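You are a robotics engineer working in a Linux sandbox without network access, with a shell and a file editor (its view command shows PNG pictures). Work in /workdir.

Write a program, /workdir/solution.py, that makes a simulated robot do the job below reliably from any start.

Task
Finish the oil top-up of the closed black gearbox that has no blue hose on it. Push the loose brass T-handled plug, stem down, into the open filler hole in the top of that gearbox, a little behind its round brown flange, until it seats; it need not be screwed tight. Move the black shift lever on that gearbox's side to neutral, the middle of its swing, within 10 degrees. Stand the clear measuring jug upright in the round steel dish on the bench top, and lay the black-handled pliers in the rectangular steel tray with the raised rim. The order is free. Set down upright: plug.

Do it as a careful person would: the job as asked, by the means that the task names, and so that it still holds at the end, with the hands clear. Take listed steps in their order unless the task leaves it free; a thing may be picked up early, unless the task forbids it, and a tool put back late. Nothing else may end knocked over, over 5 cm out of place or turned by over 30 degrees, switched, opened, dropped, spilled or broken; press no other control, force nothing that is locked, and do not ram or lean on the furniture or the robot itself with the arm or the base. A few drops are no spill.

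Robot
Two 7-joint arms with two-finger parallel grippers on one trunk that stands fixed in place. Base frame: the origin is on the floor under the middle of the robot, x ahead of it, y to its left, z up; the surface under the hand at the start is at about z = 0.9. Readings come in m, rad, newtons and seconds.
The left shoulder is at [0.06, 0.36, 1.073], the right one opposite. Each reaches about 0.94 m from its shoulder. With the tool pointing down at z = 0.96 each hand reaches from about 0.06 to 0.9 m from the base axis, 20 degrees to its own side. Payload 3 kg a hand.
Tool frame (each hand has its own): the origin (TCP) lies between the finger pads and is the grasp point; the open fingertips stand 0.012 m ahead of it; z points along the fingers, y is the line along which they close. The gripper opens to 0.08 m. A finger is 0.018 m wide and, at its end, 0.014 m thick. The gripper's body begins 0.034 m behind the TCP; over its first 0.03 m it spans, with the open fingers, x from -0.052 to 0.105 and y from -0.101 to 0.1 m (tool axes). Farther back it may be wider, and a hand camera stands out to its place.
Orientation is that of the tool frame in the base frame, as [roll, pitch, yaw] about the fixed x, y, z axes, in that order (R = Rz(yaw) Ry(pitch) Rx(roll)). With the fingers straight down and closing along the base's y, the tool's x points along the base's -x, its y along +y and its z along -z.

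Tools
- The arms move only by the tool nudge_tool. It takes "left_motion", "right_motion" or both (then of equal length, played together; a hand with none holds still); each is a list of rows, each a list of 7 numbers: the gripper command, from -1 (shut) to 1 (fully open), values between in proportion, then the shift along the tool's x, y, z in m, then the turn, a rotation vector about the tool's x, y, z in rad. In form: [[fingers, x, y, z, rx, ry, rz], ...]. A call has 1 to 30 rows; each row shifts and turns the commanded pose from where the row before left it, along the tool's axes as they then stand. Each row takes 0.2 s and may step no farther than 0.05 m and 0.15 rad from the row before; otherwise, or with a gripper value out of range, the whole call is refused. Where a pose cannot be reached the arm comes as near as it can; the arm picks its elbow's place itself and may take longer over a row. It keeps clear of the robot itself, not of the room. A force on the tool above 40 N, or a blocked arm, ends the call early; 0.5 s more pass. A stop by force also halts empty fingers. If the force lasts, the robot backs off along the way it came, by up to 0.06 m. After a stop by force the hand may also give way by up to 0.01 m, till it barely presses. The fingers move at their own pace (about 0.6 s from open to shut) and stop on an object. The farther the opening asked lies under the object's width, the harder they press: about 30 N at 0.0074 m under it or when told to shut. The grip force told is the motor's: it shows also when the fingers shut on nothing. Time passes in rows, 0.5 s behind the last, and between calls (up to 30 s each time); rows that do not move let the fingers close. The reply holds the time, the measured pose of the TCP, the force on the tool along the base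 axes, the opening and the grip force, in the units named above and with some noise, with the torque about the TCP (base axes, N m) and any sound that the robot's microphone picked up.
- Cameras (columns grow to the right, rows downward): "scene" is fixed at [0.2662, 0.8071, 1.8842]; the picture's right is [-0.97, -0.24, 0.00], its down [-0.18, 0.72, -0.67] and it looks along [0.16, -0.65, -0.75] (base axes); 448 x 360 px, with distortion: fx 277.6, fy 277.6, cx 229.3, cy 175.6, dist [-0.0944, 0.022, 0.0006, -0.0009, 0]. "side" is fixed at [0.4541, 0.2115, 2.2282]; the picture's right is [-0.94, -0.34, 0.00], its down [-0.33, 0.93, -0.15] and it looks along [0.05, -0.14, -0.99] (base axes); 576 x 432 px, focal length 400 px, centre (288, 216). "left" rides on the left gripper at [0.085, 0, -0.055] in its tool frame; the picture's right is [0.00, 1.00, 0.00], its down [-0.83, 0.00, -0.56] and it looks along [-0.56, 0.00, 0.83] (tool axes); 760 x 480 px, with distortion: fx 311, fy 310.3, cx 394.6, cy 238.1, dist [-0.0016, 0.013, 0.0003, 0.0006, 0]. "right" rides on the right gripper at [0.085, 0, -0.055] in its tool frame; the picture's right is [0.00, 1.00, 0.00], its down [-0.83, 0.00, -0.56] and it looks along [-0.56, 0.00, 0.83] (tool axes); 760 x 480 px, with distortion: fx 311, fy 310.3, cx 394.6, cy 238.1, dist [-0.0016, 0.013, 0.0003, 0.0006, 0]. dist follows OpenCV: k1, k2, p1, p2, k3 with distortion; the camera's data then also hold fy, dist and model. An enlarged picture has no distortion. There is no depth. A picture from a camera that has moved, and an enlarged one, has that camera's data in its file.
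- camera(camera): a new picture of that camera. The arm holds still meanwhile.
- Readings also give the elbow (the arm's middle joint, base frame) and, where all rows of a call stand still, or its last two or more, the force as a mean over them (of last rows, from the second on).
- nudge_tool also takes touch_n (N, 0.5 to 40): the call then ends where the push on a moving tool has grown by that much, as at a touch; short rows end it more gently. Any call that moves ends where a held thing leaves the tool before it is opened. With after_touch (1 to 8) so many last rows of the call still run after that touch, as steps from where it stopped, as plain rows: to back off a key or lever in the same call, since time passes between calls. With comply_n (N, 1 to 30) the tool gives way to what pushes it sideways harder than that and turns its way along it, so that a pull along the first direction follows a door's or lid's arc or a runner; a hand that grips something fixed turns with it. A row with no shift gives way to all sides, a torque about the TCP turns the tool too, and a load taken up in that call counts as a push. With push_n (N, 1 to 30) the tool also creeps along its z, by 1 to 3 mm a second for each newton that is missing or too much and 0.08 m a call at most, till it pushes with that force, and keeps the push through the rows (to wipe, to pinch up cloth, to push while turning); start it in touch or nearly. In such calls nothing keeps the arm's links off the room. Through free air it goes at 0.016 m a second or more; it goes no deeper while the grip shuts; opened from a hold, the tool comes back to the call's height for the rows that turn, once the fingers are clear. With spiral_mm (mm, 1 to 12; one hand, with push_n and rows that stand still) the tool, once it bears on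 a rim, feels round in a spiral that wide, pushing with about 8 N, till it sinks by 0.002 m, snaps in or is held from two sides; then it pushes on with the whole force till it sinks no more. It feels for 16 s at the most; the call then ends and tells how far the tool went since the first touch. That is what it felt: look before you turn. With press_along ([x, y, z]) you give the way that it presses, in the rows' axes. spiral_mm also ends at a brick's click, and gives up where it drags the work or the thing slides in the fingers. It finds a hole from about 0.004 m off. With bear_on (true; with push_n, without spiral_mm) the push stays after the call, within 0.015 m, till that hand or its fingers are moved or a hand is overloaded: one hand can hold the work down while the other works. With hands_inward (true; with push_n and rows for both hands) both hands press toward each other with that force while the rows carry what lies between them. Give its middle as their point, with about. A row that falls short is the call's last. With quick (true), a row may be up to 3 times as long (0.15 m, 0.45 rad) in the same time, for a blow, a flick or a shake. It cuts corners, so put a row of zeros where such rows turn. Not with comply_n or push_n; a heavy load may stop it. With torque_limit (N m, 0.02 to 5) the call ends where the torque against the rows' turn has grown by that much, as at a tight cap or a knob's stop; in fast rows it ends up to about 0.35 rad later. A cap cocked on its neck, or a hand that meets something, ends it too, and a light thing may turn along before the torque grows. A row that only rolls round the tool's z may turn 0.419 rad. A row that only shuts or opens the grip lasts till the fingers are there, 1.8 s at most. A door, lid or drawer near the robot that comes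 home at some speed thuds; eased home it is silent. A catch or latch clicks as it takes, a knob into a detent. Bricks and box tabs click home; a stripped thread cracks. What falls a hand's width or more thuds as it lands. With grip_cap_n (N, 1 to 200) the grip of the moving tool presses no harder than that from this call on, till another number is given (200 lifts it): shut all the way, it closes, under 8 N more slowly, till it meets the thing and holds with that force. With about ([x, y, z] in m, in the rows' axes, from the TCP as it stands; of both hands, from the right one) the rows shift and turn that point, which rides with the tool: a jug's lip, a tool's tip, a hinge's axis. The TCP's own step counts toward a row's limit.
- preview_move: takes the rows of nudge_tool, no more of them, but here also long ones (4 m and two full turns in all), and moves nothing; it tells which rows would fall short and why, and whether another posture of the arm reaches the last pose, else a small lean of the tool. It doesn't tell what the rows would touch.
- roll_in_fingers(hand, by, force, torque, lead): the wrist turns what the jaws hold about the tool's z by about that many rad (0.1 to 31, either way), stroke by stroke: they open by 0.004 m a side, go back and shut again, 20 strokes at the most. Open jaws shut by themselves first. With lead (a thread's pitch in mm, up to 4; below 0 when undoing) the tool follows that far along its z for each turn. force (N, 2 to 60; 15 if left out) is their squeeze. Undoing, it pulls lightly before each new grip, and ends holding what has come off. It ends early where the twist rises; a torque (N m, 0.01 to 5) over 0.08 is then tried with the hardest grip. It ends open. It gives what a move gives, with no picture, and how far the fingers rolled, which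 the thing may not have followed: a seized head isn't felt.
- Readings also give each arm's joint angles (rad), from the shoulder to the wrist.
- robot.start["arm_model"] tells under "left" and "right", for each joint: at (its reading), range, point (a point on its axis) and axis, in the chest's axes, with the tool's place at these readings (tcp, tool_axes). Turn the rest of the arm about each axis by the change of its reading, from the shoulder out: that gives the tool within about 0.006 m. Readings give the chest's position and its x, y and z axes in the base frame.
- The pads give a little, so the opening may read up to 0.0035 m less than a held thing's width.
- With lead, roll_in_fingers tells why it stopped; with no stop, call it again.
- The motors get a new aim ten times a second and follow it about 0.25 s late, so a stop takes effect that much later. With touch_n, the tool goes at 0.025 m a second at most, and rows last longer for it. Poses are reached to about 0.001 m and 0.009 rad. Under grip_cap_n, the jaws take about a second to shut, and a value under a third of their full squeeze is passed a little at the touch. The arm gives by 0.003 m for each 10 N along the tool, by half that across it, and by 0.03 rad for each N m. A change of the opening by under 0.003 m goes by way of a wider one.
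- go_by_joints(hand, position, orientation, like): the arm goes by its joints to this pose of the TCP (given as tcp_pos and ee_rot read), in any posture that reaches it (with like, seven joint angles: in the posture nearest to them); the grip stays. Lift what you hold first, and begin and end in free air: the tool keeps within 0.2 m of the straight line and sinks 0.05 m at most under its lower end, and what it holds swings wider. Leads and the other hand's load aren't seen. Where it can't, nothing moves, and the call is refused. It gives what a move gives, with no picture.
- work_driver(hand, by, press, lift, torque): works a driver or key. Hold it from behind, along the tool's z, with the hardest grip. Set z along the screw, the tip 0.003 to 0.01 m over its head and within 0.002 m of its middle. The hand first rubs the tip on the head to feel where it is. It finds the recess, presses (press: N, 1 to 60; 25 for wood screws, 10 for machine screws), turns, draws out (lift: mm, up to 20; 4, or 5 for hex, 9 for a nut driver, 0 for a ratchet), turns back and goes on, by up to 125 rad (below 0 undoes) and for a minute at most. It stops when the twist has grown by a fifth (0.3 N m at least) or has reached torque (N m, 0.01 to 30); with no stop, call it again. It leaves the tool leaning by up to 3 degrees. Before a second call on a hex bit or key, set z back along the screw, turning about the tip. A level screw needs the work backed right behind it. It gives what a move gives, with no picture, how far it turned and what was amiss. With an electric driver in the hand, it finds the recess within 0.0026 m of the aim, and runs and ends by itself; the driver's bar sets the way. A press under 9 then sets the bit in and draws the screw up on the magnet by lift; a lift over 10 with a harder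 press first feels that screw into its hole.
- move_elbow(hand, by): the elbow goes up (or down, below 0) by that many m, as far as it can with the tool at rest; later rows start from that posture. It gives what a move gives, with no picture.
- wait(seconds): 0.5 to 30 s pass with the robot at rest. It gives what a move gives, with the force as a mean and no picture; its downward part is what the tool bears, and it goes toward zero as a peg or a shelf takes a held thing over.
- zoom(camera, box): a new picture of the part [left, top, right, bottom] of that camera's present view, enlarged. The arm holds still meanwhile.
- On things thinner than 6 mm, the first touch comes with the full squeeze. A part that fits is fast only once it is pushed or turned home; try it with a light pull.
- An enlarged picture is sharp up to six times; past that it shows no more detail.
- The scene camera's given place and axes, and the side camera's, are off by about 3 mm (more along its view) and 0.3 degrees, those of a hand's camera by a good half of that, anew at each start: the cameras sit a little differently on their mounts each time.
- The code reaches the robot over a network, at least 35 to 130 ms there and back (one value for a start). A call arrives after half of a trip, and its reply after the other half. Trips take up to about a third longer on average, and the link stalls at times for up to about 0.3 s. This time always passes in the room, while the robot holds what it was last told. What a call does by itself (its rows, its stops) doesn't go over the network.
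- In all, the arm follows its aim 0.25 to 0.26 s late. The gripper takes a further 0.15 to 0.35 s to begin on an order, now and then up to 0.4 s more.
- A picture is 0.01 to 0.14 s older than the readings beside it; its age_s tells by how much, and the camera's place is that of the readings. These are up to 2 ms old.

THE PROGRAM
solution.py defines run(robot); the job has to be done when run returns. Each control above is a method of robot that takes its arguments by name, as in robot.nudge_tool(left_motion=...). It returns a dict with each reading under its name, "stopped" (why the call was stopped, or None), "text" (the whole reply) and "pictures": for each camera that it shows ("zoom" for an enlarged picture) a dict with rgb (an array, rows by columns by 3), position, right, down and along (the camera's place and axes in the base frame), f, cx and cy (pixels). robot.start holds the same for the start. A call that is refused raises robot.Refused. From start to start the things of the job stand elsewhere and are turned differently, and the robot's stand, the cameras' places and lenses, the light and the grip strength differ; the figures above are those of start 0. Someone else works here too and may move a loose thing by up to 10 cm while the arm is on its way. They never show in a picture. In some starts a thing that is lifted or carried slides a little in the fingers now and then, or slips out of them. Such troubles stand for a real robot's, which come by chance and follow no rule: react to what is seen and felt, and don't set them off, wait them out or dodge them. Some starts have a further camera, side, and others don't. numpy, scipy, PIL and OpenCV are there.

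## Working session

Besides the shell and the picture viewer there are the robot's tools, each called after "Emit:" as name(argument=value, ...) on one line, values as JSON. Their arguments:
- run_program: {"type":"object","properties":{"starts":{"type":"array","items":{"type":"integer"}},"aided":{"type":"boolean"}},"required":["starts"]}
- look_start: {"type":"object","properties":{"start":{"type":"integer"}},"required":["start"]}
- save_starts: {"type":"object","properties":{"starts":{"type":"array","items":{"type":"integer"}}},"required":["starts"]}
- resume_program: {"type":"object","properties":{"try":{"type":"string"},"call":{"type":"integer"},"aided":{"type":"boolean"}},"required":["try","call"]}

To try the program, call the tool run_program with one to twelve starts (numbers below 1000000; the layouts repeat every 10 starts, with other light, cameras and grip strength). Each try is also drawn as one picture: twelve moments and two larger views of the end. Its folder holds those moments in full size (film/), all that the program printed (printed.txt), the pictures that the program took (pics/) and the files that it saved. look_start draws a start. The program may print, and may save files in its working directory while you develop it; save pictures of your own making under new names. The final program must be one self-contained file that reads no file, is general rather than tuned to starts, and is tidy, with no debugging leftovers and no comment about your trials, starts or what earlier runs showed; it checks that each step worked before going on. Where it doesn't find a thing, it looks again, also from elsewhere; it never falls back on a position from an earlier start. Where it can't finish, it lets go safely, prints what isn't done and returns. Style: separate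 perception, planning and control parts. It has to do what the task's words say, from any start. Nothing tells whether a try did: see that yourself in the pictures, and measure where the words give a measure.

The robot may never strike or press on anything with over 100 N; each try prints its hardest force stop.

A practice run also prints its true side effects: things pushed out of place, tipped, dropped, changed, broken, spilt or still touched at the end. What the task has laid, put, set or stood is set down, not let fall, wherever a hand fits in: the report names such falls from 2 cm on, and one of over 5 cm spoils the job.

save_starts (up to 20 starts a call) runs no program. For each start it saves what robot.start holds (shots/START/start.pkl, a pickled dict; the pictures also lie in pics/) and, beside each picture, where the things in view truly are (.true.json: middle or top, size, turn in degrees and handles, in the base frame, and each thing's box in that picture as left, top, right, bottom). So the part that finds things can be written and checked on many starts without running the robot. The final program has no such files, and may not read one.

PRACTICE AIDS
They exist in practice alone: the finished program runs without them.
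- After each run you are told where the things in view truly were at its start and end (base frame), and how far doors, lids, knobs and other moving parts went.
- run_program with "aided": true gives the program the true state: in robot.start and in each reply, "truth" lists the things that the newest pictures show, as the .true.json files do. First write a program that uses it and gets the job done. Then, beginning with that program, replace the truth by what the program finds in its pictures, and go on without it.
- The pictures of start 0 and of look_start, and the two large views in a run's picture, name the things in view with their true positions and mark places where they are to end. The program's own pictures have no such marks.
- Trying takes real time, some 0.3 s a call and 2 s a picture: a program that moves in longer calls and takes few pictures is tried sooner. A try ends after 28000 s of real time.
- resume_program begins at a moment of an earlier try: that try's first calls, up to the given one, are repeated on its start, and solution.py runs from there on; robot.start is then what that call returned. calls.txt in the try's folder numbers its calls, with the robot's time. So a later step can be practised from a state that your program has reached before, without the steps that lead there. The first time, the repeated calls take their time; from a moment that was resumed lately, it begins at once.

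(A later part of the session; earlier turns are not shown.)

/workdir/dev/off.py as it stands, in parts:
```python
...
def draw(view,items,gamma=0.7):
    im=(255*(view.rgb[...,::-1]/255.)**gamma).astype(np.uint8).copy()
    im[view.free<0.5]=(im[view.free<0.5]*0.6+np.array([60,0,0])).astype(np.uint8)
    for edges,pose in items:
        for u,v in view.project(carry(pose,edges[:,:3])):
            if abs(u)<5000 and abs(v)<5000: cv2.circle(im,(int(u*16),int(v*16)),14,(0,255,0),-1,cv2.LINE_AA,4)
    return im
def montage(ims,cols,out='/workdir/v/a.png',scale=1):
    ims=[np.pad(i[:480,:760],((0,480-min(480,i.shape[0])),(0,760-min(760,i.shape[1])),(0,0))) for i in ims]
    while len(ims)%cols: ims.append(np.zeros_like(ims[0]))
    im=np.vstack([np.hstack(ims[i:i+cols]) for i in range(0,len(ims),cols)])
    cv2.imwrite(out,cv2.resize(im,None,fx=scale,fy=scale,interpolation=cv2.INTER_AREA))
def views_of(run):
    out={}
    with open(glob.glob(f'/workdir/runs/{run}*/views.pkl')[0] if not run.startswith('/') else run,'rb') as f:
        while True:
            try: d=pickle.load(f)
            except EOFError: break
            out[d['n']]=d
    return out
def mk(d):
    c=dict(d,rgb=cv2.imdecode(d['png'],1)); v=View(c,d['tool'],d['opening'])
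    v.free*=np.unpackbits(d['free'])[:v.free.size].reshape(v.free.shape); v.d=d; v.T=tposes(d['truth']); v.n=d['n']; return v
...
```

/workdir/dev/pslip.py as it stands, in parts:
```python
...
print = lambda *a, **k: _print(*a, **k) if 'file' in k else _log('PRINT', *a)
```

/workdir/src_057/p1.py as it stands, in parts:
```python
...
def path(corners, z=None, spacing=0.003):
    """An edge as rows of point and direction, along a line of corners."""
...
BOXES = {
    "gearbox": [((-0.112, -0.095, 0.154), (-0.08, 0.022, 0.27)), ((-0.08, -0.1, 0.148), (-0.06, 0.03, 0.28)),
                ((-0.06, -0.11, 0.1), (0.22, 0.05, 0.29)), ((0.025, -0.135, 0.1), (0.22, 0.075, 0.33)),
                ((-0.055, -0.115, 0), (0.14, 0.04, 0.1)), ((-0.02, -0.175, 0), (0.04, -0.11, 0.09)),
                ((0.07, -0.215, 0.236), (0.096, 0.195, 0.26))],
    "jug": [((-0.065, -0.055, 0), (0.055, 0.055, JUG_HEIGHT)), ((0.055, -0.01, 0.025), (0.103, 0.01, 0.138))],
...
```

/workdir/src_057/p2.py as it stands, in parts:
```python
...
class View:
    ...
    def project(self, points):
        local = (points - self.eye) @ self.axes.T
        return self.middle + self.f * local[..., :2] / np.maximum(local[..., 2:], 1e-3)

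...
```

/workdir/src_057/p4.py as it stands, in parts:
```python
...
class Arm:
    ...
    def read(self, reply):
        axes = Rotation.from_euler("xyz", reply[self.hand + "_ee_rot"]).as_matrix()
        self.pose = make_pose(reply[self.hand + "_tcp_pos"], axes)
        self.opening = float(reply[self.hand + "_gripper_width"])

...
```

```bash
cd /workdir && for s in 175 178 167; do echo == $s; awk '/SLIP/{buf=""} {buf=buf"\n"$0} END{print buf}' runs/058_start$s/log.txt | grep -v "  fit \| mv \| sight " | cut -c1-200 | head -24; done; for s in 177 167; do echo == force $s; grep -v "  fit \| sight " runs/058_start$s/log.txt | grep -B9 -A4 "STOP.*force on" | cut -c1-190; done
```

```text
== 175

[118 182.0] SLIP sq200 leg0 h29 lean0 d(19,-3) t113 z0.91
[124 182.0] plans_to_goal plug 0 [] 0.0s
[124 182.0] plans_to_stand plug 0 [] 0.0s
[124 182.0] plans_to_put_aside plug 0 [] 0.1s
[124 182.0] PRINT plug: no way to take the plug
[130 182.0] plans_to_goal plug 0 [] 0.0s
[130 182.0] plans_to_stand plug 0 [] 0.0s
[130 182.0] plans_to_put_aside plug 0 [] 0.1s
[130 182.0] PRINT plug: no way to take the plug
[156 222.1] plans_to_goal plug 0 [] 0.0s
[156 222.1] plans_to_stand plug 0 [] 0.0s
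[156 222.1] plans_to_put_aside plug 0 [] 0.1s
[156 222.1] PRINT plug: no way to take the plug
[183 260.1] plans_to_goal plug 0 [] 0.0s
[183 260.1] plans_to_stand plug 0 [] 0.0s
[183 260.1] plans_to_put_aside plug 0 [] 0.1s
[183 260.1] PRINT plug: no way to take the plug
[211 299.3] plans_to_goal plug 0 [] 0.0s
[211 299.3] plans_to_stand plug 0 [] 0.0s
[211 299.3] plans_to_put_aside plug 0 [] 0.1s
[211 299.3] PRINT plug: no way to take the plug
[238 338.2] plans_to_goal plug 0 [] 0.0s
[238 338.2] plans_to_stand plug 0 [] 0.0s
== 178

[457 686.8] SLIP sq200 leg7 h21 lean0 d(-9,16) t73 z0.92
[460 686.8] plans_to_goal plug 0 [] 0.0s
[460 686.8] plans_to_stand plug 0 [] 0.0s
[460 686.8] plans_to_put_aside plug 15 [('r', 7.18, 195), ('l', 7.22, -96), ('r', 7.32, 15), ('r', 7.38, 15)] 0.1s
[471 708.9] plans_to_goal plug 0 [] 0.0s
[471 708.9] plans_to_stand plug 0 [] 0.0s
[471 708.9] plans_to_put_aside plug 16 [('r', 10.01, 196), ('r', 10.14, 16), ('r', 10.23, 16), ('r', 10.27, 173)] 0.1s
[475 716.2] preview right hand would fall short: row 5, 6, 7 (row 5: the arm would meet the other arm; short by 0.036 m and 0.14 rad; another posture of the arm reaches the last pose)
[475 716.2] PRINT plug: no way to take the plug
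[481 734.3] plans_to_goal plug 0 [] 0.0s
[481 734.3] plans_to_stand plug 0 [] 0.0s
[481 734.3] plans_to_put_aside plug 16 [('r', 10.18, 196), ('r', 10.31, 16), ('r', 10.4, 16), ('r', 10.4, 173)] 0.1s
[483 738.3] preview right hand would fall short: row 5, 6, 7 (row 5: the arm would meet the other arm; short by 0.044 m and 0.209 rad; another posture of the arm reaches the last pose)
[483 738.3] PRINT plug: no way to take the plug
[504 770.5] plans_to_goal plug 0 [] 0.0s
[504 770.5] plans_to_stand plug 0 [] 0.0s
[504 770.5] plans_to_put_aside plug 15 [('r', 10.15, 196), ('r', 10.29, 16), ('r', 10.36, 16), ('r', 10.39, 173)] 0.2s
[505 770.5] preview right hand would fall short: row 5, 6, 7 (row 5: the arm would meet the other arm; short by 0.042 m and 0.157 rad; another posture of the arm reaches the last pose)
[505 770.5] PRINT plug: no way to take the plug
[527 817.5] plans_to_goal plug 0 [] 0.0s
[527 817.5] plans_to_stand plug 0 [] 0.0s
[527 817.5] plans_to_put_aside plug 15 [('r', 10.16, 195), ('r', 10.29, 15), ('r', 10.36, 15), ('r', 10.39, 173)] 0.2s
[528 817.5] preview right hand would fall short: row 5, 6, 7 (row 5: the arm would meet the other arm; short by 0.049 m and 0.192 rad; another posture of the arm reaches the last pose)
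== 167

[298 510.4] SLIP sq200 leg6 h35 lean11 d(14,-4) t113 z0.91
[303 510.4] plans_to_goal plug 0 [] 0.0s
[303 510.4] plans_to_stand plug 0 [] 0.0s
[303 510.4] plans_to_put_aside plug 0 [] 0.1s
[303 510.4] PRINT plug: no way to take the plug
[308 510.4] plans_to_goal plug 0 [] 0.0s
[308 510.4] plans_to_stand plug 0 [] 0.0s
[308 510.4] plans_to_put_aside plug 0 [] 0.1s
[308 510.4] PRINT plug: no way to take the plug
[334 549.8] plans_to_goal plug 0 [] 0.0s
[334 549.8] plans_to_stand plug 0 [] 0.0s
[334 549.8] plans_to_put_aside plug 0 [] 0.1s
[334 549.8] PRINT plug: no way to take the plug
[364 592.3] plans_to_goal plug 0 [] 0.0s
[364 592.3] plans_to_stand plug 0 [] 0.0s
[364 592.3] plans_to_put_aside plug 0 [] 0.1s
[364 592.3] PRINT plug: no way to take the plug
[394 636.1] plans_to_goal plug 0 [] 0.0s
[394 636.1] plans_to_stand plug 0 [] 0.0s
[394 636.1] plans_to_put_aside plug 0 [] 0.1s
[394 636.1] PRINT plug: no way to take the plug
[424 678.2] plans_to_goal plug 0 [] 0.0s
[424 678.2] plans_to_stand plug 0 [] 0.0s
== force 177
[668 1064.7]    mv l 15  [0.3102 0.2701 1.3701] w 0.0603 j7 0.187  
[669 1066.0]    mv l 1 {'grip_cap_n': 200} [0.3105 0.2699 1.3701] w 0.0803 j7 0.19  
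[670 1067.8]    mv r 6  [ 0.3095 -0.2702  1.3679] w 0.0796 j7 0.4  
[676 1067.8] plans_to_goal plug 0 [] 0.0s
[676 1067.8] plans_to_stand plug 6 [('l', 2.35, -93), ('r', 3.19, 86), ('l', 3.35, -93), ('l', 3.84, -93)] 0.0s
[677 1076.0]    mv r 6  [ 0.4202 -0.4617  1.3255] w 0.0796 j7 -0.038  
[679 1079.6]    mv l 14  [0.3406 0.1044 1.3693] w 0.0599 j7 -0.962  
[680 1082.0]    mv l 9  [0.3896 0.1067 1.0225] w 0.0599 j7 -1.021  
[682 1084.5]    mv l 4  [0.3909 0.1025 0.9464] w 0.0599 j7 -1.0  
[684 1088.7]    mv l 12 {'touch_n': 3} [0.391  0.1017 0.9123] w 0.0599 j7 -0.984 STOP stopped in row 12 (left hand): the force on the tool passed its limit at 40 N (the readings are from aft
[686 1091.4]    mv l 1 {'grip_cap_n': 4} [0.391  0.1017 0.9123] w 0.0432 j7 -0.984  
[687 1094.0]    mv l 10  [0.3919 0.1019 0.9487] w 0.0432 j7 -1.0  
[688 1095.5]    mv l 4 {'grip_cap_n': 1} [0.3917 0.102  0.948 ] w 0.0437 j7 -1.0  
[689 1095.5] hanging plug (0.3917,0.0931,0.9073) y177 t16 err[ 0.7 -5.9  3.3] 1
== force 167
[197 345.2] plans_to_goal plug 0 [] 0.0s
[197 345.2] plans_to_stand plug 6 [('l', 4.61, -47), ('l', 4.87, -47), ('r', 5.46, -47), ('r', 6.85, -47)] 0.0s
[198 348.8]    mv r 9  [0.3954 0.0492 1.3294] w 0.0602 j7 -1.285  
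[199 354.1]    mv r 23  [ 0.4226 -0.4602  1.3309] w 0.0602 j7 -0.197  
[201 357.2]    mv l 11  [0.4224 0.0214 1.329 ] w 0.06 j7 -0.171  
[202 359.0]    mv l 6  [0.4215 0.0231 1.1053] w 0.06 j7 -0.208  
[203 360.3]    mv l 3  [0.437  0.0064 1.0178] w 0.06 j7 -0.162  
[205 362.7]    mv l 4  [ 0.4455 -0.0045  0.9456] w 0.06 j7 -0.051  
[207 364.6]    mv l 1  [ 0.4444 -0.0055  0.9458] w 0.06 j7 -0.045  
[208 367.6]    mv l 12 {'touch_n': 3} [ 0.4496 -0.0118  0.9143] w 0.06 j7 0.023 STOP stopped in row 12 (left hand): the force on the tool passed its limit at 40 N (the readings are from afte
[210 370.9]    mv l 1 {'grip_cap_n': 4} [ 0.4497 -0.0118  0.9144] w 0.0433 j7 0.026  
[211 373.6]    mv l 10  [ 0.4494 -0.012   0.9503] w 0.0433 j7 -0.037  
[212 375.0]    mv l 4 {'grip_cap_n': 1} [ 0.4495 -0.012   0.9501] w 0.0436 j7 -0.035  
[213 375.0] hanging plug (0.4437,-0.0057,0.9073) y-137 t16 err[-5.3  5.3  3.3] 1
```

```bash
cd /workdir && cat > dev/pv1.py <<'E'
exec(open('dev/off.py').read())
def box_edges(lo,hi):
    E=[]
    for k in range(3):
        a,b=[i for i in range(3) if i!=k]
        for u in (lo[a],hi[a]):
            for v in (lo[b],hi[b]):
                p=np.zeros((2,3)); p[:,a]=u; p[:,b]=v; p[:,k]=(lo[k],hi[k]); E.append(path(p,spacing=0.008))
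    return np.vstack(E)
ims=[]
for s in (175,167):
    D=views_of(f'058_start{s}'); c=[n for n,d in D.items() if d['hand']=='left' and d['tool'][1,3]>0.4 and d['f']<330]
    v=mk(D[c[-1]]); gb=v.d['world']['gearbox']; p=v.d['truth']['oil filler plug']['centre']
    im=draw(v,[(box_edges(*b),gb) for b in BOXES['gearbox'][2:5:2]],0.45); u=v.project(np.array(p)); print(u); cv2.circle(im,tuple(int(x) for x in u),14,(0,0,255),1)
    x0=int(np.clip(u[0]-120,0,380)); y0=int(np.clip(u[1]-120,0,240))
    ims.append(cv2.resize(im[y0:y0+240,x0:x0+380],None,fx=2,fy=2,interpolation=cv2.INTER_CUBIC))
montage(ims,2)
E
python dev/pv1.py
```

```text
[233.0592 244.934 ]
[101.9348 223.1473]
```

View /workdir/v/a.png

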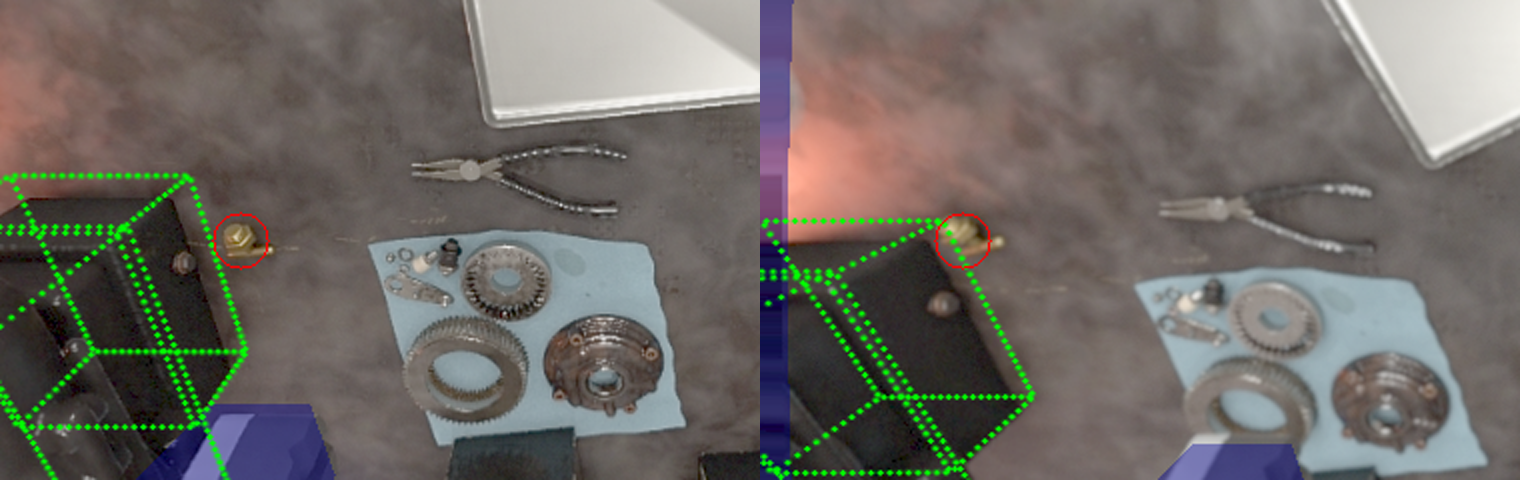

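```bash
cd /workdir && cat build.sh && wc -l src/*.py && ls dev && ls | head -80
```

```text
#!/bin/bash
cd /workdir; cat src/p0.py src/p1.py src/p2.py src/p3.py src/p4.py > solution.py
if [ "$1" != final ]; then cat dev/dbg.py "$@" >> solution.py; fi
python -c "import solution" && (python -m pyflakes solution.py 2>/dev/null; true)
   87 src/p0.py
  126 src/p1.py
  389 src/p2.py
  373 src/p3.py
  583 src/p4.py
 1558 total
at.pkl
at1.py
base.py
cal.py
ch1.py
ch2.py
ch3.py
ch4.py
dbg.py
drop.py
drop2.py
e1.py
e2.py
e3.py
e4.py
e40.py
e41.py
e42.py
e43.py
e5.py
e6.py
e7.py
e8.py
ed.py
fall.py
final_024.py
final_030.py
final_038.py
final_046.py
final_057.py
hop.py
lc1.py
lv1.py
lv2.py
lv_collect.py
m1.py
m2.py
m3.py
mont.py
mv1.py
mv2.py
mv3.py
mv4.py
mv5.py
mv6.py
mv7.py
mv8.py
o1.txt
o2.txt
off.py
only_jug.py
only_pliers.py
pl2.py
pl3.py
pl_collect.py
pslip.py
pts.pkl
pv1.py
rep.sh
replay.py
rim.py
rim2.py
seen111.py
short.py
side_look.py
sl1.py
sl2.py
sl3.py
slip.py
spot.py
sstat.py
t1.py
t2.py
t20.py
t21.py
t22.py
t23.pkl
t23.py
t24.py
t24_0.pkl
t24_1.pkl
t24r.py
t25.py
t26.py
t27.py
t28.py
t29.py
t3.py
t30.py
t4.py
t5.py
t6.py
t7.py
t8.py
t8b.py
tofro.py
u1.py
u10.py
u11.py
u12.py
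u13.py
u14.py
u2.py
u3.py
u4.py
u5.py
u6.py
u7.py
u8.py
u9.py
under.py
w1.py
w10.py
w11.py
w12.py
w2.py
w3.py
w4.py
w5.py
w6.py
w7.py
w8.py
w9.py
x1.py
__pycache__
build.sh
dev
pics
runs
shots
solution.py
src
src_015
src_022
src_024
src_030
src_038
src_046
src_057
src_before_low
start0
t1.py
t2.py
v
```

```bash
cd /workdir && cat src/p0.py src/p1.py
```

```text
"""Finish a gearbox oil top-up: seat the filler plug, shift the lever to neutral,
stand the measuring jug in the dish and lay the pliers in the tray.

The file has four parts: shapes of the things, perception, planning and control.
Lengths are in metres and angles in radians. A pose is a 4 x 4 matrix in the base frame.
"""
import math
from collections import namedtuple
from contextlib import suppress
from functools import cached_property, partial
from itertools import product, takewhile

import cv2
import numpy as np
from scipy import fft
from scipy.optimize import linprog
from scipy.spatial.transform import Rotation

UP = np.array([0.0, 0.0, 1.0])
BENCH = 0.9
BENCH_MIDDLE, BENCH_REACH = np.array([0.47, 0.0]), (0.36, 0.7)
THINGS = ["gearbox", "dish", "tray", "jug", "pliers", "plug"]
DESTINATIONS = {"plug": "gearbox", "jug": "dish", "pliers": "tray"}


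# ---------------------------------------------------------------- poses

def make_pose(place, axes=None):
    pose = np.eye(4)
    pose[:3, 3] = place
    if axes is not None:
        pose[:3, :3] = axes
    return pose


def turn(vector):
    return Rotation.from_rotvec(vector).as_matrix()


def standing(x, y, yaw, z=BENCH):
    return make_pose([x, y, z], turn(UP * yaw))


def shifted(pose, shift):
    return make_pose(pose[:3, 3] + shift, pose[:3, :3])


def raised(pose, height):
    return shifted(pose, UP * height)


def backed(tool, distance):
    """The tool drawn back along its fingers."""
    return shifted(tool, -distance * tool[:3, 2])


def carry(pose, points):
    """Points given in a pose's own frame, in the frame that the pose is given in."""
    return np.asarray(points, float) @ pose[:3, :3].T + pose[:3, 3]


def inverse(pose):
    return make_pose(-pose[:3, :3].T @ pose[:3, 3], pose[:3, :3].T)


def yaw_of(pose):
    return math.atan2(pose[1, 0], pose[0, 0])


def tilt_of(pose):
    return math.acos(np.clip(pose[2, 2], -1, 1))


def wrap(angle, period=2 * math.pi):
    return (angle + period / 2) % period - period / 2


def gap(a, b):
    """Distance and angle between two poses."""
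    angle = Rotation.from_matrix(a[:3, :3].T @ b[:3, :3]).magnitude()
    return float(np.linalg.norm(a[:3, 3] - b[:3, 3])), float(angle)


def tool_down(place, yaw=0.0, lean=0.0):
    """Fingers down. At yaw 0 the camera is on the robot's side; a lean makes it look more steeply."""
    return make_pose(place, turn(UP * yaw) @ np.diag([-1.0, 1.0, -1.0]) @ turn([0, lean, 0]))


# ---------------------------------------------------------------- shapes of the things
# Each shape has its origin on the bench under the thing, with z up.

def path(corners, z=None, spacing=0.003):
    """An edge as rows of point and direction, along a line of corners."""
    corners = np.asarray(corners, float)
    if z is not None:
        corners = np.column_stack([corners, np.full(len(corners), z)])
    run = np.append(0, np.cumsum(np.linalg.norm(np.diff(corners, axis=0), axis=1)))
    count = max(2, round(run[-1] / spacing))
    marks = (np.arange(count) + 0.5) * run[-1] / count
    before, points, after = (np.column_stack([np.interp(marks + side, run, c) for c in corners.T])
                             for side in (-spacing / 4, 0, spacing / 4))
    return np.hstack([points, (after - before) / np.linalg.norm(after - before, axis=1)[:, None]])


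def arc(radius, start=0.0, end=2 * math.pi, middle=(0, 0)):
    angles = np.linspace(start, end, 73)
    return np.column_stack([np.cos(angles), np.sin(angles)]) * radius + middle


def rounded_box(length, width, radius):
    signs = [(1, 1), (-1, 1), (-1, -1), (1, -1)]
    corners = [arc(radius, k * math.pi / 2, (k + 1) * math.pi / 2,
                   (sx * (length / 2 - radius), sy * (width / 2 - radius))) for k, (sx, sy) in enumerate(signs)]
    return np.vstack(corners + [corners[0][:1]])


def prism(corners, bottom, top):
    return np.vstack([np.insert(corners, 2, z, axis=1) for z in (bottom, top)])


def beside(line, offset):
    along = np.gradient(line, axis=0)
    return line + offset * along[:, ::-1] * [-1, 1] / np.linalg.norm(along, axis=1)[:, None]


# The gearbox: origin under the filler hole, x away from the flange.
RING_TOP, HOLE_FLOOR = 0.294, 0.289
FLANGE_MIDDLE, FLANGE_RADIUS = np.array([-0.1, -0.0365, 0.212]), 0.058
FILLER_EDGES = np.vstack([path(arc(radius), RING_TOP, 0.0015) for radius in (0.0167, 0.0092)])
NAME_PLATE = [(-0.013, -0.095), (-0.013, -0.041), (-0.004, -0.041), (0.002, -0.046), (0.011, -0.05),
              (0.011, -0.095), (-0.013, -0.095)]
FLANGE_EDGE = path(np.insert(arc(FLANGE_RADIUS), 0, 0, axis=1) + FLANGE_MIDDLE, spacing=0.005)
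GEARBOX_EDGES = np.vstack([path(NAME_PLATE, 0.287), FILLER_EDGES[::3], FLANGE_EDGE])

# The lever: origin on its shaft at the plate's outer face, z along the lever, turning about y.
LEVER_SHAFT = np.array([-0.006, -0.1205, 0.266])
LEVER_EDGES = np.vstack([
    path([(-0.0082, 0, -0.002), (-0.0082, 0, 0.0335), (0.0082, 0, 0.0335), (0.0082, 0, -0.002)], spacing=0.002),
    path(np.insert(arc(0.0041, middle=(0, 0.028)), 1, -0.0123, axis=1), spacing=0.001),
    path(np.insert(arc(0.0066)[::12, ::-1], 1, -0.007, axis=1), spacing=0.001),
    *(path([(side, 0, 0.028), (side, -0.0123, 0.028)], spacing=0.001) for side in (-0.0041, 0.0041))])

# The plug: origin under the stem, x along the T-bar. Its parts are convex.
BAR_HEIGHT, BAR_END, BAR_RADIUS = 0.0333, 0.0218, 0.0037
PLUG_MIDDLE = np.array([0, 0, 0.017])
PLUG_PARTS = [
    prism(arc(0.0078)[:-1:3], 0.0004, 0.0075),
    prism(arc(0.0132)[:-1:12], 0.0075, 0.0155),
    prism(arc(0.0038)[:-1:6], 0.0155, BAR_HEIGHT),
    np.vstack([np.roll(prism(arc(BAR_RADIUS * math.cos(a))[:-1:6], -end, end), 1, axis=1)
               for a in (0, 0.5, 1.0, 1.5) for end in [BAR_END - BAR_RADIUS * (1 - math.sin(a))]]) + UP * BAR_HEIGHT]
# It rests on its stem, on its side with the bar level, or on its side and one end of the bar.
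PLUG_RESTS = [shifted(rest, -UP * carry(rest, np.vstack(PLUG_PARTS))[:, 2].min())
              for tilt, roll in ((0, 0), (113, 0), (73, 60), (73, -60))
              for rest in [make_pose(0, turn([math.radians(tilt), 0, 0]) @ turn(UP * math.radians(roll)))]]

# The jug: x towards the handle.
JUG_HEIGHT, JUG_RIM, JUG_BEND = 0.145, 0.0598, (0.092, 0, 0.124)
JUG_SPOUT = np.array([(-0.07, 0.007), (-0.072, 0), (-0.07, -0.007)])
JUG_EDGES = np.vstack([
    path(np.vstack([JUG_SPOUT[1:], arc(JUG_RIM, -2.4, 2.4), JUG_SPOUT[:2]]), JUG_HEIGHT),
    path(arc(0.0495), 0.002, 0.005), path(arc(0.0405), 0.001, 0.015),
    *(path([(0.06, side), (0.092, side)], 0.13, 0.002) for side in (-0.0107, 0.0107))])

DISH_RIM, DISH_FLOOR = 0.041, 0.014
DISH_EDGES = np.vstack([path(arc(0.074), DISH_RIM), path(arc(0.0625), DISH_FLOOR, 0.008)])

# The tray: x along its length.
TRAY_RIM, TRAY_OUTSIDE, TRAY_FLOOR = 0.018, (0.24, 0.18), (0.22, 0.16)
TRAY_EDGES = np.vstack([path(rounded_box(*TRAY_OUTSIDE, 0.012), TRAY_RIM, 0.004),
                        path(rounded_box(*TRAY_FLOOR, 0.008), 0.002, 0.012)])

# The pliers: x from the jaws to the handles' ends. The crosswise strokes beyond the ends count
# against things whose arms run on.
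PLIERS_HANDLES = np.array([
    [(-0.027, 0.0101), (0.0, 0.02), (0.02, 0.0251), (0.04, 0.0278), (0.06, 0.0278), (0.078, 0.0258)],
    [(-0.025, -0.0072), (0.0, -0.0161), (0.02, -0.0225), (0.04, -0.0265), (0.06, -0.027), (0.079, -0.0246)]])
PLIERS_HEAD = [[(-0.0625, 0.0064), (-0.091, -0.001)], [(-0.0617, -0.012), (-0.092, -0.0115)],
               [(-0.043, 0.0057), (-0.028, 0.013)], [(-0.043, -0.0058), (-0.026, -0.0094)]]
PLIERS_OUTLINE = np.vstack([
    *(path(beside(handle, side), 0.006) for handle in PLIERS_HANDLES for side in (-0.0046, 0.0046)),
    *(path(line, 0.003, 0.002) for line in PLIERS_HEAD), path(arc(0.009, middle=(-0.05, -0.0007)), 0.007, 0.0015)])
PLIERS_EDGES = np.vstack([PLIERS_OUTLINE, *(path(handle[-1] + [(x, -0.008), (x, 0.008)], 0.006, 0.004)
                                            for handle in PLIERS_HANDLES for x in np.arange(0.008, 0.025, 0.004))])

# Edges; the point to look at and the radius round it; how far either way its yaw is searched (the
# gearbox has its filler behind its flange); the least score at which it counts as seen.
Shape = namedtuple("Shape", "edges middle radius yaw_range least_score")
SHAPES = {
    "gearbox": Shape(GEARBOX_EDGES, (-0.04, -0.04, 0.26), 0.1, math.pi / 2, 0.45),
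    "filler": Shape(FILLER_EDGES, (0, 0, RING_TOP), 0.02, 0, 0.4),
    "lever": Shape(LEVER_EDGES, (0, 0, 0.015), 0.035, 0, 0.5),
    "plug": Shape(None, PLUG_MIDDLE, 0.03, math.pi, 0.68),
    "jug": Shape(JUG_EDGES, (0, 0, 0.1), 0.11, math.pi, 0.55),
    "dish": Shape(DISH_EDGES, (0, 0, 0.03), 0.08, 0, 0.65),
    "tray": Shape(TRAY_EDGES, (0, 0, 0.01), 0.15, math.pi / 2, 0.65),
    "pliers": Shape(PLIERS_EDGES, (-0.01, 0, 0.007), 0.1, math.pi, 0.52),
}

# Boxes (lowest and highest corner) that hold each thing, to keep clear of.
BOXES = {
    "gearbox": [((-0.112, -0.095, 0.154), (-0.08, 0.022, 0.27)), ((-0.08, -0.1, 0.148), (-0.06, 0.03, 0.28)),
                ((-0.06, -0.11, 0.1), (0.22, 0.05, 0.29)), ((0.025, -0.135, 0.1), (0.22, 0.075, 0.33)),
                ((-0.055, -0.115, 0), (0.14, 0.04, 0.1)), ((-0.02, -0.175, 0), (0.04, -0.11, 0.09)),
                ((0.07, -0.215, 0.236), (0.096, 0.195, 0.26))],
    "jug": [((-0.065, -0.055, 0), (0.055, 0.055, JUG_HEIGHT)), ((0.055, -0.01, 0.025), (0.103, 0.01, 0.138))],
    "dish": [((-0.07, -0.07, 0), (0.07, 0.07, DISH_RIM))],
    "tray": [((-0.12, -0.09, 0), (0.12, -0.082, TRAY_RIM)), ((-0.12, 0.082, 0), (0.12, 0.09, TRAY_RIM)),
             ((-0.12, -0.09, 0), (-0.112, 0.09, TRAY_RIM)), ((0.112, -0.09, 0), (0.12, 0.09, TRAY_RIM))],
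    "plug": [((-BAR_END, -0.012, 0), (BAR_END, 0.012, 0.037))],
    "pliers": [((-0.1, -0.032, 0), (0.08, 0.032, 0.012))],
}
```

```bash
cd /workdir && cat src/p2.py
```

```text
# ---------------------------------------------------------------- perception

Fit = namedtuple("Fit", "pose score")
# How far off a hand camera's given place may be.
CAMERA_ERROR = 0.002


class View:
    """A hand camera's picture without distortion, and the part of it that the fingers leave free."""

    def __init__(self, picture, tool, opening):
        self.f, self.middle = float(picture["f"]), np.array([picture["cx"], picture["cy"]], float)
        self.eye = np.asarray(picture["position"], float)
        self.axes = np.array([picture["right"], picture["down"], picture["along"]], float)
        self.rgb = np.ascontiguousarray(picture["rgb"])
        self.free = np.ones(self.rgb.shape[:2], np.float32)
        if picture.get("dist") is not None:
            given, square = (np.array([[self.f, 0, self.middle[0]], [0, fy, self.middle[1]], [0, 0, 1]])
                             for fy in (picture.get("fy", self.f), self.f))
            table = cv2.initUndistortRectifyMap(given, np.asarray(picture["dist"], float), None, square,
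                                                self.rgb.shape[1::-1], cv2.CV_32FC1)
            self.rgb = cv2.remap(self.rgb, *table, cv2.INTER_LINEAR, borderMode=cv2.BORDER_REPLICATE)
            self.free = cv2.remap(self.free, *table, cv2.INTER_NEAREST)
        self.free = cv2.erode(self.free, np.ones((9, 9)), borderValue=0)
        for side in (-1, 1):
            finger = [(x, side * (opening / 2 + y), z) for x in (-0.009, 0.009)
                      for y, z in ((0, 0.01), (0.015, 0.01), (0.03, -0.035), (0, -0.035))]
            paint_hull(self.free, self.project(carry(tool, finger)), 0)
        self.fields = {}

    def depth(self, points):
        return (points - self.eye) @ self.axes[2]

    def project(self, points):
        local = (points - self.eye) @ self.axes.T
        return self.middle + self.f * local[..., :2] / np.maximum(local[..., 2:], 1e-3)

    def on_level(self, pixel, height):
        """Where a pixel's ray meets a level plane, or None."""
        ray = np.append((pixel - self.middle) / self.f, 1) @ self.axes
        if ray[2] < -0.1 and height < self.eye[2]:
            return self.eye + ray * (height - self.eye[2]) / ray[2]
        return None

    def edge_field(self, blur):
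        level = int(np.clip(round(2 * math.log2(blur)), 0, 8))
        if level not in self.fields:
            self.fields[level] = edge_directions(self.rgb, 2 ** (level / 2), self.free)
        return self.fields[level]

    def from_above(self, grid, height):
        """The edge field of a level plane as if seen from straight above, and its free part."""
        pixels = self.project(np.dstack([grid, np.full(grid.shape[:2], height)]))
        free = sample(self.free, pixels)
        field = edge_directions(sample(self.rgb, pixels, cv2.BORDER_REPLICATE), 1.2, free)
        return field[..., 0] + 1j * field[..., 1], free

    @cached_property
    def brass(self):
        """Per pixel, from 0 to 1, how much its colour is that of brass."""
        red, green, blue = np.moveaxis(cv2.GaussianBlur(self.rgb.astype(np.float32), (0, 0), 0.7), 2, 0)
        yellow = (green - blue) / (green + blue + 20)
        reddish = (red - green) / (red + green + 20)
        return np.clip((yellow - 0.35 * np.maximum(reddish, 0.05) - 0.075) / 0.09, 0, 1)


def sample(image, pixels, border=cv2.BORDER_CONSTANT):
    return cv2.remap(image, np.ascontiguousarray(pixels, np.float32), None, cv2.INTER_LINEAR, borderMode=border)


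def paint_hull(image, pixels, value):
    cv2.fillConvexPoly(image, cv2.convexHull(np.clip(pixels * 16, -1e6, 1e6).astype(np.int32)), value, shift=4)


def edge_directions(rgb, blur, free):
    """Per pixel, the doubled direction across the edge there; its length says how clear the edge is."""
    smooth = cv2.GaussianBlur(np.log(rgb.astype(np.float32) + 10), (0, 0), blur)
    gx, gy = (cv2.Sobel(smooth, cv2.CV_32F, *order) * (blur / 8) for order in ((1, 0), (0, 1)))
    field = np.dstack([(gx * gx - gy * gy).mean(axis=2), (2 * gx * gy).mean(axis=2)])
    strength = np.hypot(field[..., 0], field[..., 1])
    around = cv2.GaussianBlur(strength, (0, 0), 2 * blur) + 0.012 ** 2
    return field * (free / (around + strength / 3))[..., None]


def carry_all(poses, points):
    return points @ poses[:, :3, :3].transpose(0, 2, 1) + poses[:, None, :3, 3]


def edge_score(views, edges, poses, grain):
    """How well the edges lie on those in the views, for each of many poses."""
    points = carry_all(poses, edges[:, :3])
    onward = carry_all(poses, edges[:, :3] + 1e-4 * edges[:, 3:])
    total, seen = np.zeros(len(poses)), np.zeros(len(poses))
    for view in views:
        pixels = view.project(points)
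        dx, dy = np.moveaxis(view.project(onward) - pixels, -1, 0)
        field = sample(view.edge_field(grain * view.f / max(view.depth(points[0]).mean(), 0.05)), pixels)
        match = field[..., 0] * (dy * dy - dx * dx) - field[..., 1] * 2 * dx * dy
        total += (match / (dx * dx + dy * dy + 1e-12)).mean(axis=1)
        seen += sample(view.free, pixels).mean(axis=1)
    return total / np.maximum(seen, 0.35 + 0.25 * len(views))


class BrassPatch:
    """The brass patches of a view that come near one place, to compare with the plug's silhouette."""

    def __init__(self, view, place, radius=0.042, side=160):
        self.view = view
        self.scale = side * max(view.depth(place), 0.05) / (2 * radius * view.f)
        self.corner = view.project(place) - side / 2 / self.scale
        pixels = np.dstack(np.meshgrid(np.arange(side), np.arange(side))) / self.scale + self.corner
        brass = cv2.morphologyEx(sample(view.brass, pixels), cv2.MORPH_CLOSE, np.ones((3, 3)))
        _, labels = cv2.connectedComponents((brass > 0.1).astype(np.uint8))
        central = slice(side * 3 // 10, side * 7 // 10)
        self.brass = brass * np.isin(labels, labels[central, central])
        self.free = np.maximum(sample(view.free, pixels), self.brass)
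        self.amount = float(self.brass.sum())

    def overlap(self, poses):
        """Shared area over joint area, for each of many poses of the plug."""
        scores = []
        for parts in zip(*((self.view.project(carry_all(poses, part)) - self.corner) * self.scale
                           for part in PLUG_PARTS)):
            drawn = np.zeros(self.brass.shape, np.uint8)
            for part in parts:
                paint_hull(drawn, part, 1)
            inside = drawn.view(bool)
            shared = self.brass[inside].sum()
            scores.append(shared / (self.free[inside].sum() + self.amount - shared + 1))
        return np.array(scores)


def middle_of(name, pose):
    return carry(pose, SHAPES[name].middle)


def matcher(name, views, near):
    """A function that scores many poses of a thing near the given one, at a coarser or finer grain."""
    if name != "plug":
        return lambda poses, grain=0.001: edge_score(views, SHAPES[name].edges, poses, grain)
    patches = [BrassPatch(view, middle_of(name, near)) for view in views]
    return lambda poses, grain=None: sum(patch.overlap(poses) for patch in patches) / len(patches)


def varied(pose, frame, steps):
    """The pose after each of the steps: three shifts and three turns, in the given frame."""
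    steps = np.asarray(steps, float)
    moves = np.tile(np.eye(4), (len(steps), 1, 1))
    moves[:, :3, 3], moves[:, :3, :3] = steps[:, :3], turn(steps[:, 3:])
    return frame @ moves @ inverse(frame) @ pose


def fit(name, views, pose, spread, frame=None, grains=(0.002, 0.001)):
    """The best pose near the given one, by sampling ever more narrowly round the best samples."""
    score = matcher(name, views, pose)
    frame = make_pose(middle_of(name, pose)) if frame is None else frame
    chance = np.random.default_rng(0)
    for stage, grain in enumerate(grains):
        mean, cover = np.zeros(6), np.diag(np.square(np.multiply(spread, 0.4 ** stage)))
        for _ in range(5):
            steps = chance.multivariate_normal(mean, cover, 80, method="eigh")
            steps[0] = mean
            best = steps[np.argsort(-score(varied(pose, frame, steps), grain))[:10]]
            cover = 0.25 * cover + 0.75 * (best - mean).T @ (best - mean) / len(best)
            mean = best.mean(axis=0)
        pose = varied(pose, frame, [mean])[0]
    return Fit(pose, float(score(pose[None], grains[-1])[0]))


def best_of(fits):
    return max(fits, key=lambda found: found.score)


def along_sight(name, view, pose, height):
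    """The pose moved along the view's line of sight, so far that it is higher by that much."""
    sight = view.eye - middle_of(name, pose)
    return shifted(pose, sight * height / sight[2])


def fit_level(name, views, pose, known_height=True):
    """Fit a thing that keeps its tilt. By the camera's error it may look a little nearer or farther than it is."""
    swing = 0.06 if SHAPES[name].yaw_range else 0
    fits = [fit(name, views, pose, [0.002, 0.002, rise, 0, 0, swing]) for rise in (0, CAMERA_ERROR)]
    if not known_height:
        return fits[1]
    found = best_of(found for found in fits if abs(found.pose[2, 3] - pose[2, 3]) < 3 * CAMERA_ERROR)
    return Fit(along_sight(name, views[-1], found.pose, pose[2, 3] - found.pose[2, 3]), found.score)


def fit_resting(name, views, pose, known_height=True):
    """Fit a thing that rests as the pose has it, unless it clearly lies or leans on something else."""
    fits = [fit_level(name, views, pose, known_height)]
    level = fits[0].pose
    for height in (0, 0.01, 0.02) if name in DESTINATIONS else ():
        free = fit(name, views, along_sight(name, views[-1], level, height), [0.004] * 3 + [0.1] * 3,
                   grains=(0.004, 0.002, 0.001))
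        distance, angle = gap(free.pose, level)
        sunk = middle_of(name, level)[2] - middle_of(name, free.pose)[2] > 2 * CAMERA_ERROR
        too_steep = name != "plug" and tilt_of(free.pose) > 0.45
        if (distance > 0.008 or angle > 0.06) and not sunk and not too_steep:
            fits.append(Fit(free.pose, free.score - 0.1))
    return best_of(fits)


def pliers_rest(pose, tray, balance):
    """How the pliers come to rest at this place, in the tray, on its rim or beside it, with their weight at balance."""
    level = standing(*pose[:2, 3], yaw_of(pose))
    points = carry(inverse(tray) @ level, PLIERS_OUTLINE[:, :3])[:, :2]
    inward = (np.divide(TRAY_OUTSIDE, 2) - np.abs(points)).min(axis=1)
    ground = np.interp(inward, (0, 0.001, 0.005, 0.01), (0, TRAY_RIM, TRAY_RIM, 0.003))
    plane = np.insert(PLIERS_OUTLINE[:, :2], 2, 1, axis=1)
    along, across, height = linprog([balance, 0, 1], -plane, -ground, bounds=[(-0.3, 0.3), (-0.5, 0.5), (0, 1)]).x
    return level @ make_pose(UP * height, turn([across, -along, 0]))


def fit_by_tray(views, pose, tray, balance):
    """Fit the pliers, giving them the height and tilt that the tray gives them where they are."""
    for _ in range(2):
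        rest = pliers_rest(pose, tray, balance)
        place = along_sight("pliers", views[-1], pose, rest[2, 3] - pose[2, 3])[:3, 3]
        pose, score = fit_level("pliers", views, make_pose(place, rest[:3, :3]))
    return Fit(pose, score)


def edge_places(name, views, middle, reach, floor, count=5, cell=0.002):
    """Likely standing poses of a thing within an area, by correlation of its level edges."""
    shape = SHAPES[name]
    level = shape.edges[np.abs(shape.edges[:, 5]) < 1e-6]
    radius = np.linalg.norm(level[:, :2], axis=1).max()
    sizes = [fft.next_fast_len(int(2 * (r + radius) / cell) + 8) for r in reach]
    grid = np.dstack(np.meshgrid(*(m + (np.arange(n) - n // 2) * cell for m, n in zip(middle, sizes))))
    layers = []
    for z in np.unique(level[:, 2].round(4)):
        fields, free = zip(*(view.from_above(grid, floor + z) for view in views))
        spectrum = fft.fft2((sum(fields) / np.maximum(sum(free), 1)).astype(np.complex64))
        layers.append((level[np.abs(level[:, 2] - z) < 1e-4], spectrum))
    best, best_yaw = np.full(grid.shape[:2], -np.inf), np.zeros(grid.shape[:2])
    for yaw in np.arange(-shape.yaw_range, shape.yaw_range + 1e-6, 2.5 * cell / radius):
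        total = 0
        for edges, spectrum in layers:
            points, along = ((edges[:, k] + 1j * edges[:, k + 1]) * np.exp(1j * yaw) for k in (0, 3))
            stencil = np.zeros(spectrum.shape, np.complex64)
            np.add.at(stencil, tuple(np.rint(part / cell).astype(int) for part in (points.imag, points.real)),
                      -along ** 2)
            total = total + spectrum * fft.fft2(stencil).conj()
        scores = fft.ifft2(total).real
        best_yaw[scores > best] = yaw
        best = np.maximum(best, scores)
    best[(np.abs(grid - middle) > reach).any(axis=2)] = -np.inf
    places = []
    for _ in range(count):
        index = np.unravel_index(np.argmax(best), best.shape)
        places.append(standing(*grid[index], best_yaw[index], floor))
        best[np.linalg.norm(grid - grid[index], axis=2) < radius / 4] = -np.inf
    return places


def brass_places(views, middle, reach, floor):
    """Likely resting poses of the plug within an area, at brass patches of its size."""
    places, spots = [], []
    for view in views:
        _, _, stats, centres = cv2.connectedComponentsWithStats((view.brass > 0.6).astype(np.uint8))
        for area, centre in zip(stats[1:, cv2.CC_STAT_AREA], centres[1:]):
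            spot = view.on_level(centre, floor + 0.014)
            if spot is None or (np.abs(spot[:2] - middle) > reach).any():
                continue
            if not 2.5e-4 < area * (view.depth(spot) / view.f) ** 2 < 1.8e-3:
                continue
            if any(np.linalg.norm(spot - other) < 0.02 for other in spots):
                continue
            spots.append(spot)
            for rest in PLUG_RESTS:
                poses = np.array([standing(0, 0, yaw, floor) @ rest for yaw in np.arange(24) * math.pi / 12])
                for pose in poses:
                    height = middle_of("plug", pose)[2]
                    pose[:3, 3] += view.on_level(centre, height) - middle_of("plug", pose)
                places.append(poses[np.argmax(matcher("plug", [view], poses[0])(poses))])
    return places


def floor_under(world, place):
    """The height of the surface on which a thing at this place would rest."""
    if "gearbox" in world:
        x, y, _ = carry(inverse(world["gearbox"]), place)
        if -0.05 < x < 0.22 and -0.11 < y < 0.05:
            return BENCH + HOLE_FLOOR
    if "dish" in world and np.linalg.norm(place[:2] - world["dish"][:2, 3]) < 0.045:
        return BENCH + DISH_FLOOR
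    return BENCH


def resting_fits(name, views, world, pose, floor):
    """The fits near a pose that was found on the level of this floor, as far as the thing can rest there."""
    if name == "pliers" and "tray" in world and way_gone(name, pose, world["tray"]) < 0.25:
        return [best_of(fit_by_tray(views, pose, world["tray"], balance) for balance in (-0.04, 0.0))]
    below = floor_under(world, middle_of(name, pose)) if name in ("plug", "jug") else BENCH
    return [fit_level(name, views, pose)] if abs(below - floor) < 1e-6 else []


def is_like(pose, other):
    distance, angle = gap(pose, other)
    return distance < 0.005 and angle < 0.1


def sightings(name, views, world, middle, reach):
    """Different fits of a thing within an area, on each surface that it may rest on, the best first."""
    floors = {"plug": (0, DISH_FLOOR, HOLE_FLOOR), "jug": (0, DISH_FLOOR), "pliers": (0, TRAY_RIM)}.get(name, (0,))
    fits = []
    for floor in np.add(BENCH, floors):
        places = (brass_places(views, middle, reach, floor) if name == "plug"
                  else edge_places(name, views, middle, reach, floor))
        fits += [found for pose in places for found in resting_fits(name, views, world, pose, floor)]
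    fits.sort(key=lambda found: -found.score)
    return [found for rank, found in enumerate(fits) if not any(is_like(found.pose, best.pose) for best in fits[:rank])]


def likely_places(name, views, world, last_seen):
    """The poses worth a closer look: the best on the whole bench, and the best near the last known place."""
    fits = sightings(name, views, world, BENCH_MIDDLE, BENCH_REACH)[:4]
    fits = [found for found in fits if found.score > max(0.5 * SHAPES[name].least_score, 0.7 * fits[0].score)]
    if last_seen is not None:
        fits += sightings(name, views, world, last_seen[:2, 3], (0.12, 0.12))[:2]
    return [found.pose for found in fits]


def find_near(name, view, world, guess, reach, trust=1.0):
    """The best fit of a thing within reach of the guess. The score of a fit at the guess is multiplied by trust."""
    def weighed(found):
        return Fit(found.pose, found.score * (trust if way_gone(name, guess, found.pose) < 0.012 else 1))

    fits = sightings(name, [view], world, guess[:2, 3], (reach + 0.02 * (name == "plug"),) * 2)
    pose = best_of(map(weighed, fits + [fit_level(name, [view], guess)])).pose
    if name in ("plug", "tray"):
        pose = min(pose, pose @ standing(0, 0, math.pi, 0), key=lambda twin: gap(twin, guess)[1])
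    return weighed(fit_resting(name, [view], pose))


def plug_in_hand(view, tool, held):
    """The held plug's pose in the tool's frame. It may have slid down; a swing must fit clearly better than none."""
    slid = fit("plug", [view], tool @ held, [0, 0.0015, 0.003, 0, 0, 0], tool)
    poses = varied(slid.pose, tool, [(x, 0, z, 0, swing, 0) for x in np.arange(-0.008, 0.009, 0.002)
                                     for z in np.arange(-0.008, 0.009, 0.002) for swing in np.arange(-0.7, 0.71, 0.1)])
    guess = poses[np.argmax(matcher("plug", [view], slid.pose)(poses))]
    swung = fit("plug", [view], guess, [0.002, 0.0003, 0.002, 0, 0.04, 0], tool)
    best = swung if swung.score > slid.score + 0.07 else slid
    return inverse(tool) @ best.pose if best.score >= SHAPES["plug"].least_score else held


def lever_pose(view, gearbox):
    """The fit of the shift lever, and its angle from neutral."""
    shaft = gearbox @ make_pose(LEVER_SHAFT)
    shifts = np.arange(-0.015, 0.0151, 0.0015)
    poses = varied(shaft, shaft, [(x, y, 0, 0, angle, 0) for x in shifts for y in shifts
                                  for angle in np.arange(-0.65, 0.66, 0.05)])
    guesses = poses[np.argsort(-matcher("lever", [view], shaft)(poses, 0.001))[:4]]
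    found = best_of(fit("lever", [view], guess, [0.001, 0.001, 0, 0, 0.04, 0], shaft, (0.001, 0.0005))
                    for guess in guesses)
    along = gearbox[:3, :3].T @ found.pose[:3, 2]
    return found, math.atan2(along[0], along[2])


def hanging_pose(view, lying):
    """The pose of the plug once it has swung down about its bar."""
    bar = lying @ make_pose([0, 0, BAR_HEIGHT])
    poses = varied(lying, bar, [(0, 0, 0, angle, 0, 0) for angle in np.arange(-2.6, 2.6, 0.05)])
    return poses[np.argmax(matcher("plug", [view], bar @ make_pose(-PLUG_MIDDLE))(poses))]


def filler_pose(views, gearbox):
    """The gearbox's pose as set by its filler ring."""
    shifts = np.arange(-0.012, 0.0121, 0.001)
    poses = varied(gearbox, np.eye(4), [(x, y, 0, 0, 0, 0) for x in shifts for y in shifts])
    guess = poses[np.argmax(matcher("filler", views, gearbox)(poses, 0.0007))]
    return fit("filler", views, guess, [0.001, 0.001, 0, 0, 0, 0], grains=(0.0008, 0.0005, 0.0004))


def is_at(name, view, pose):
    """Whether a view shows the thing at this pose."""
    shape, found = SHAPES[name], fit_level(name, [view], pose)
    return found.score > 0.75 * shape.least_score and way_gone(name, pose, found.pose) < 0.005 + shape.radius / 10


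def is_sure(name, found):
    return found.score > SHAPES[name].least_score + 0.1


def way_gone(name, before, after):
    return np.linalg.norm(middle_of(name, after) - middle_of(name, before))
```

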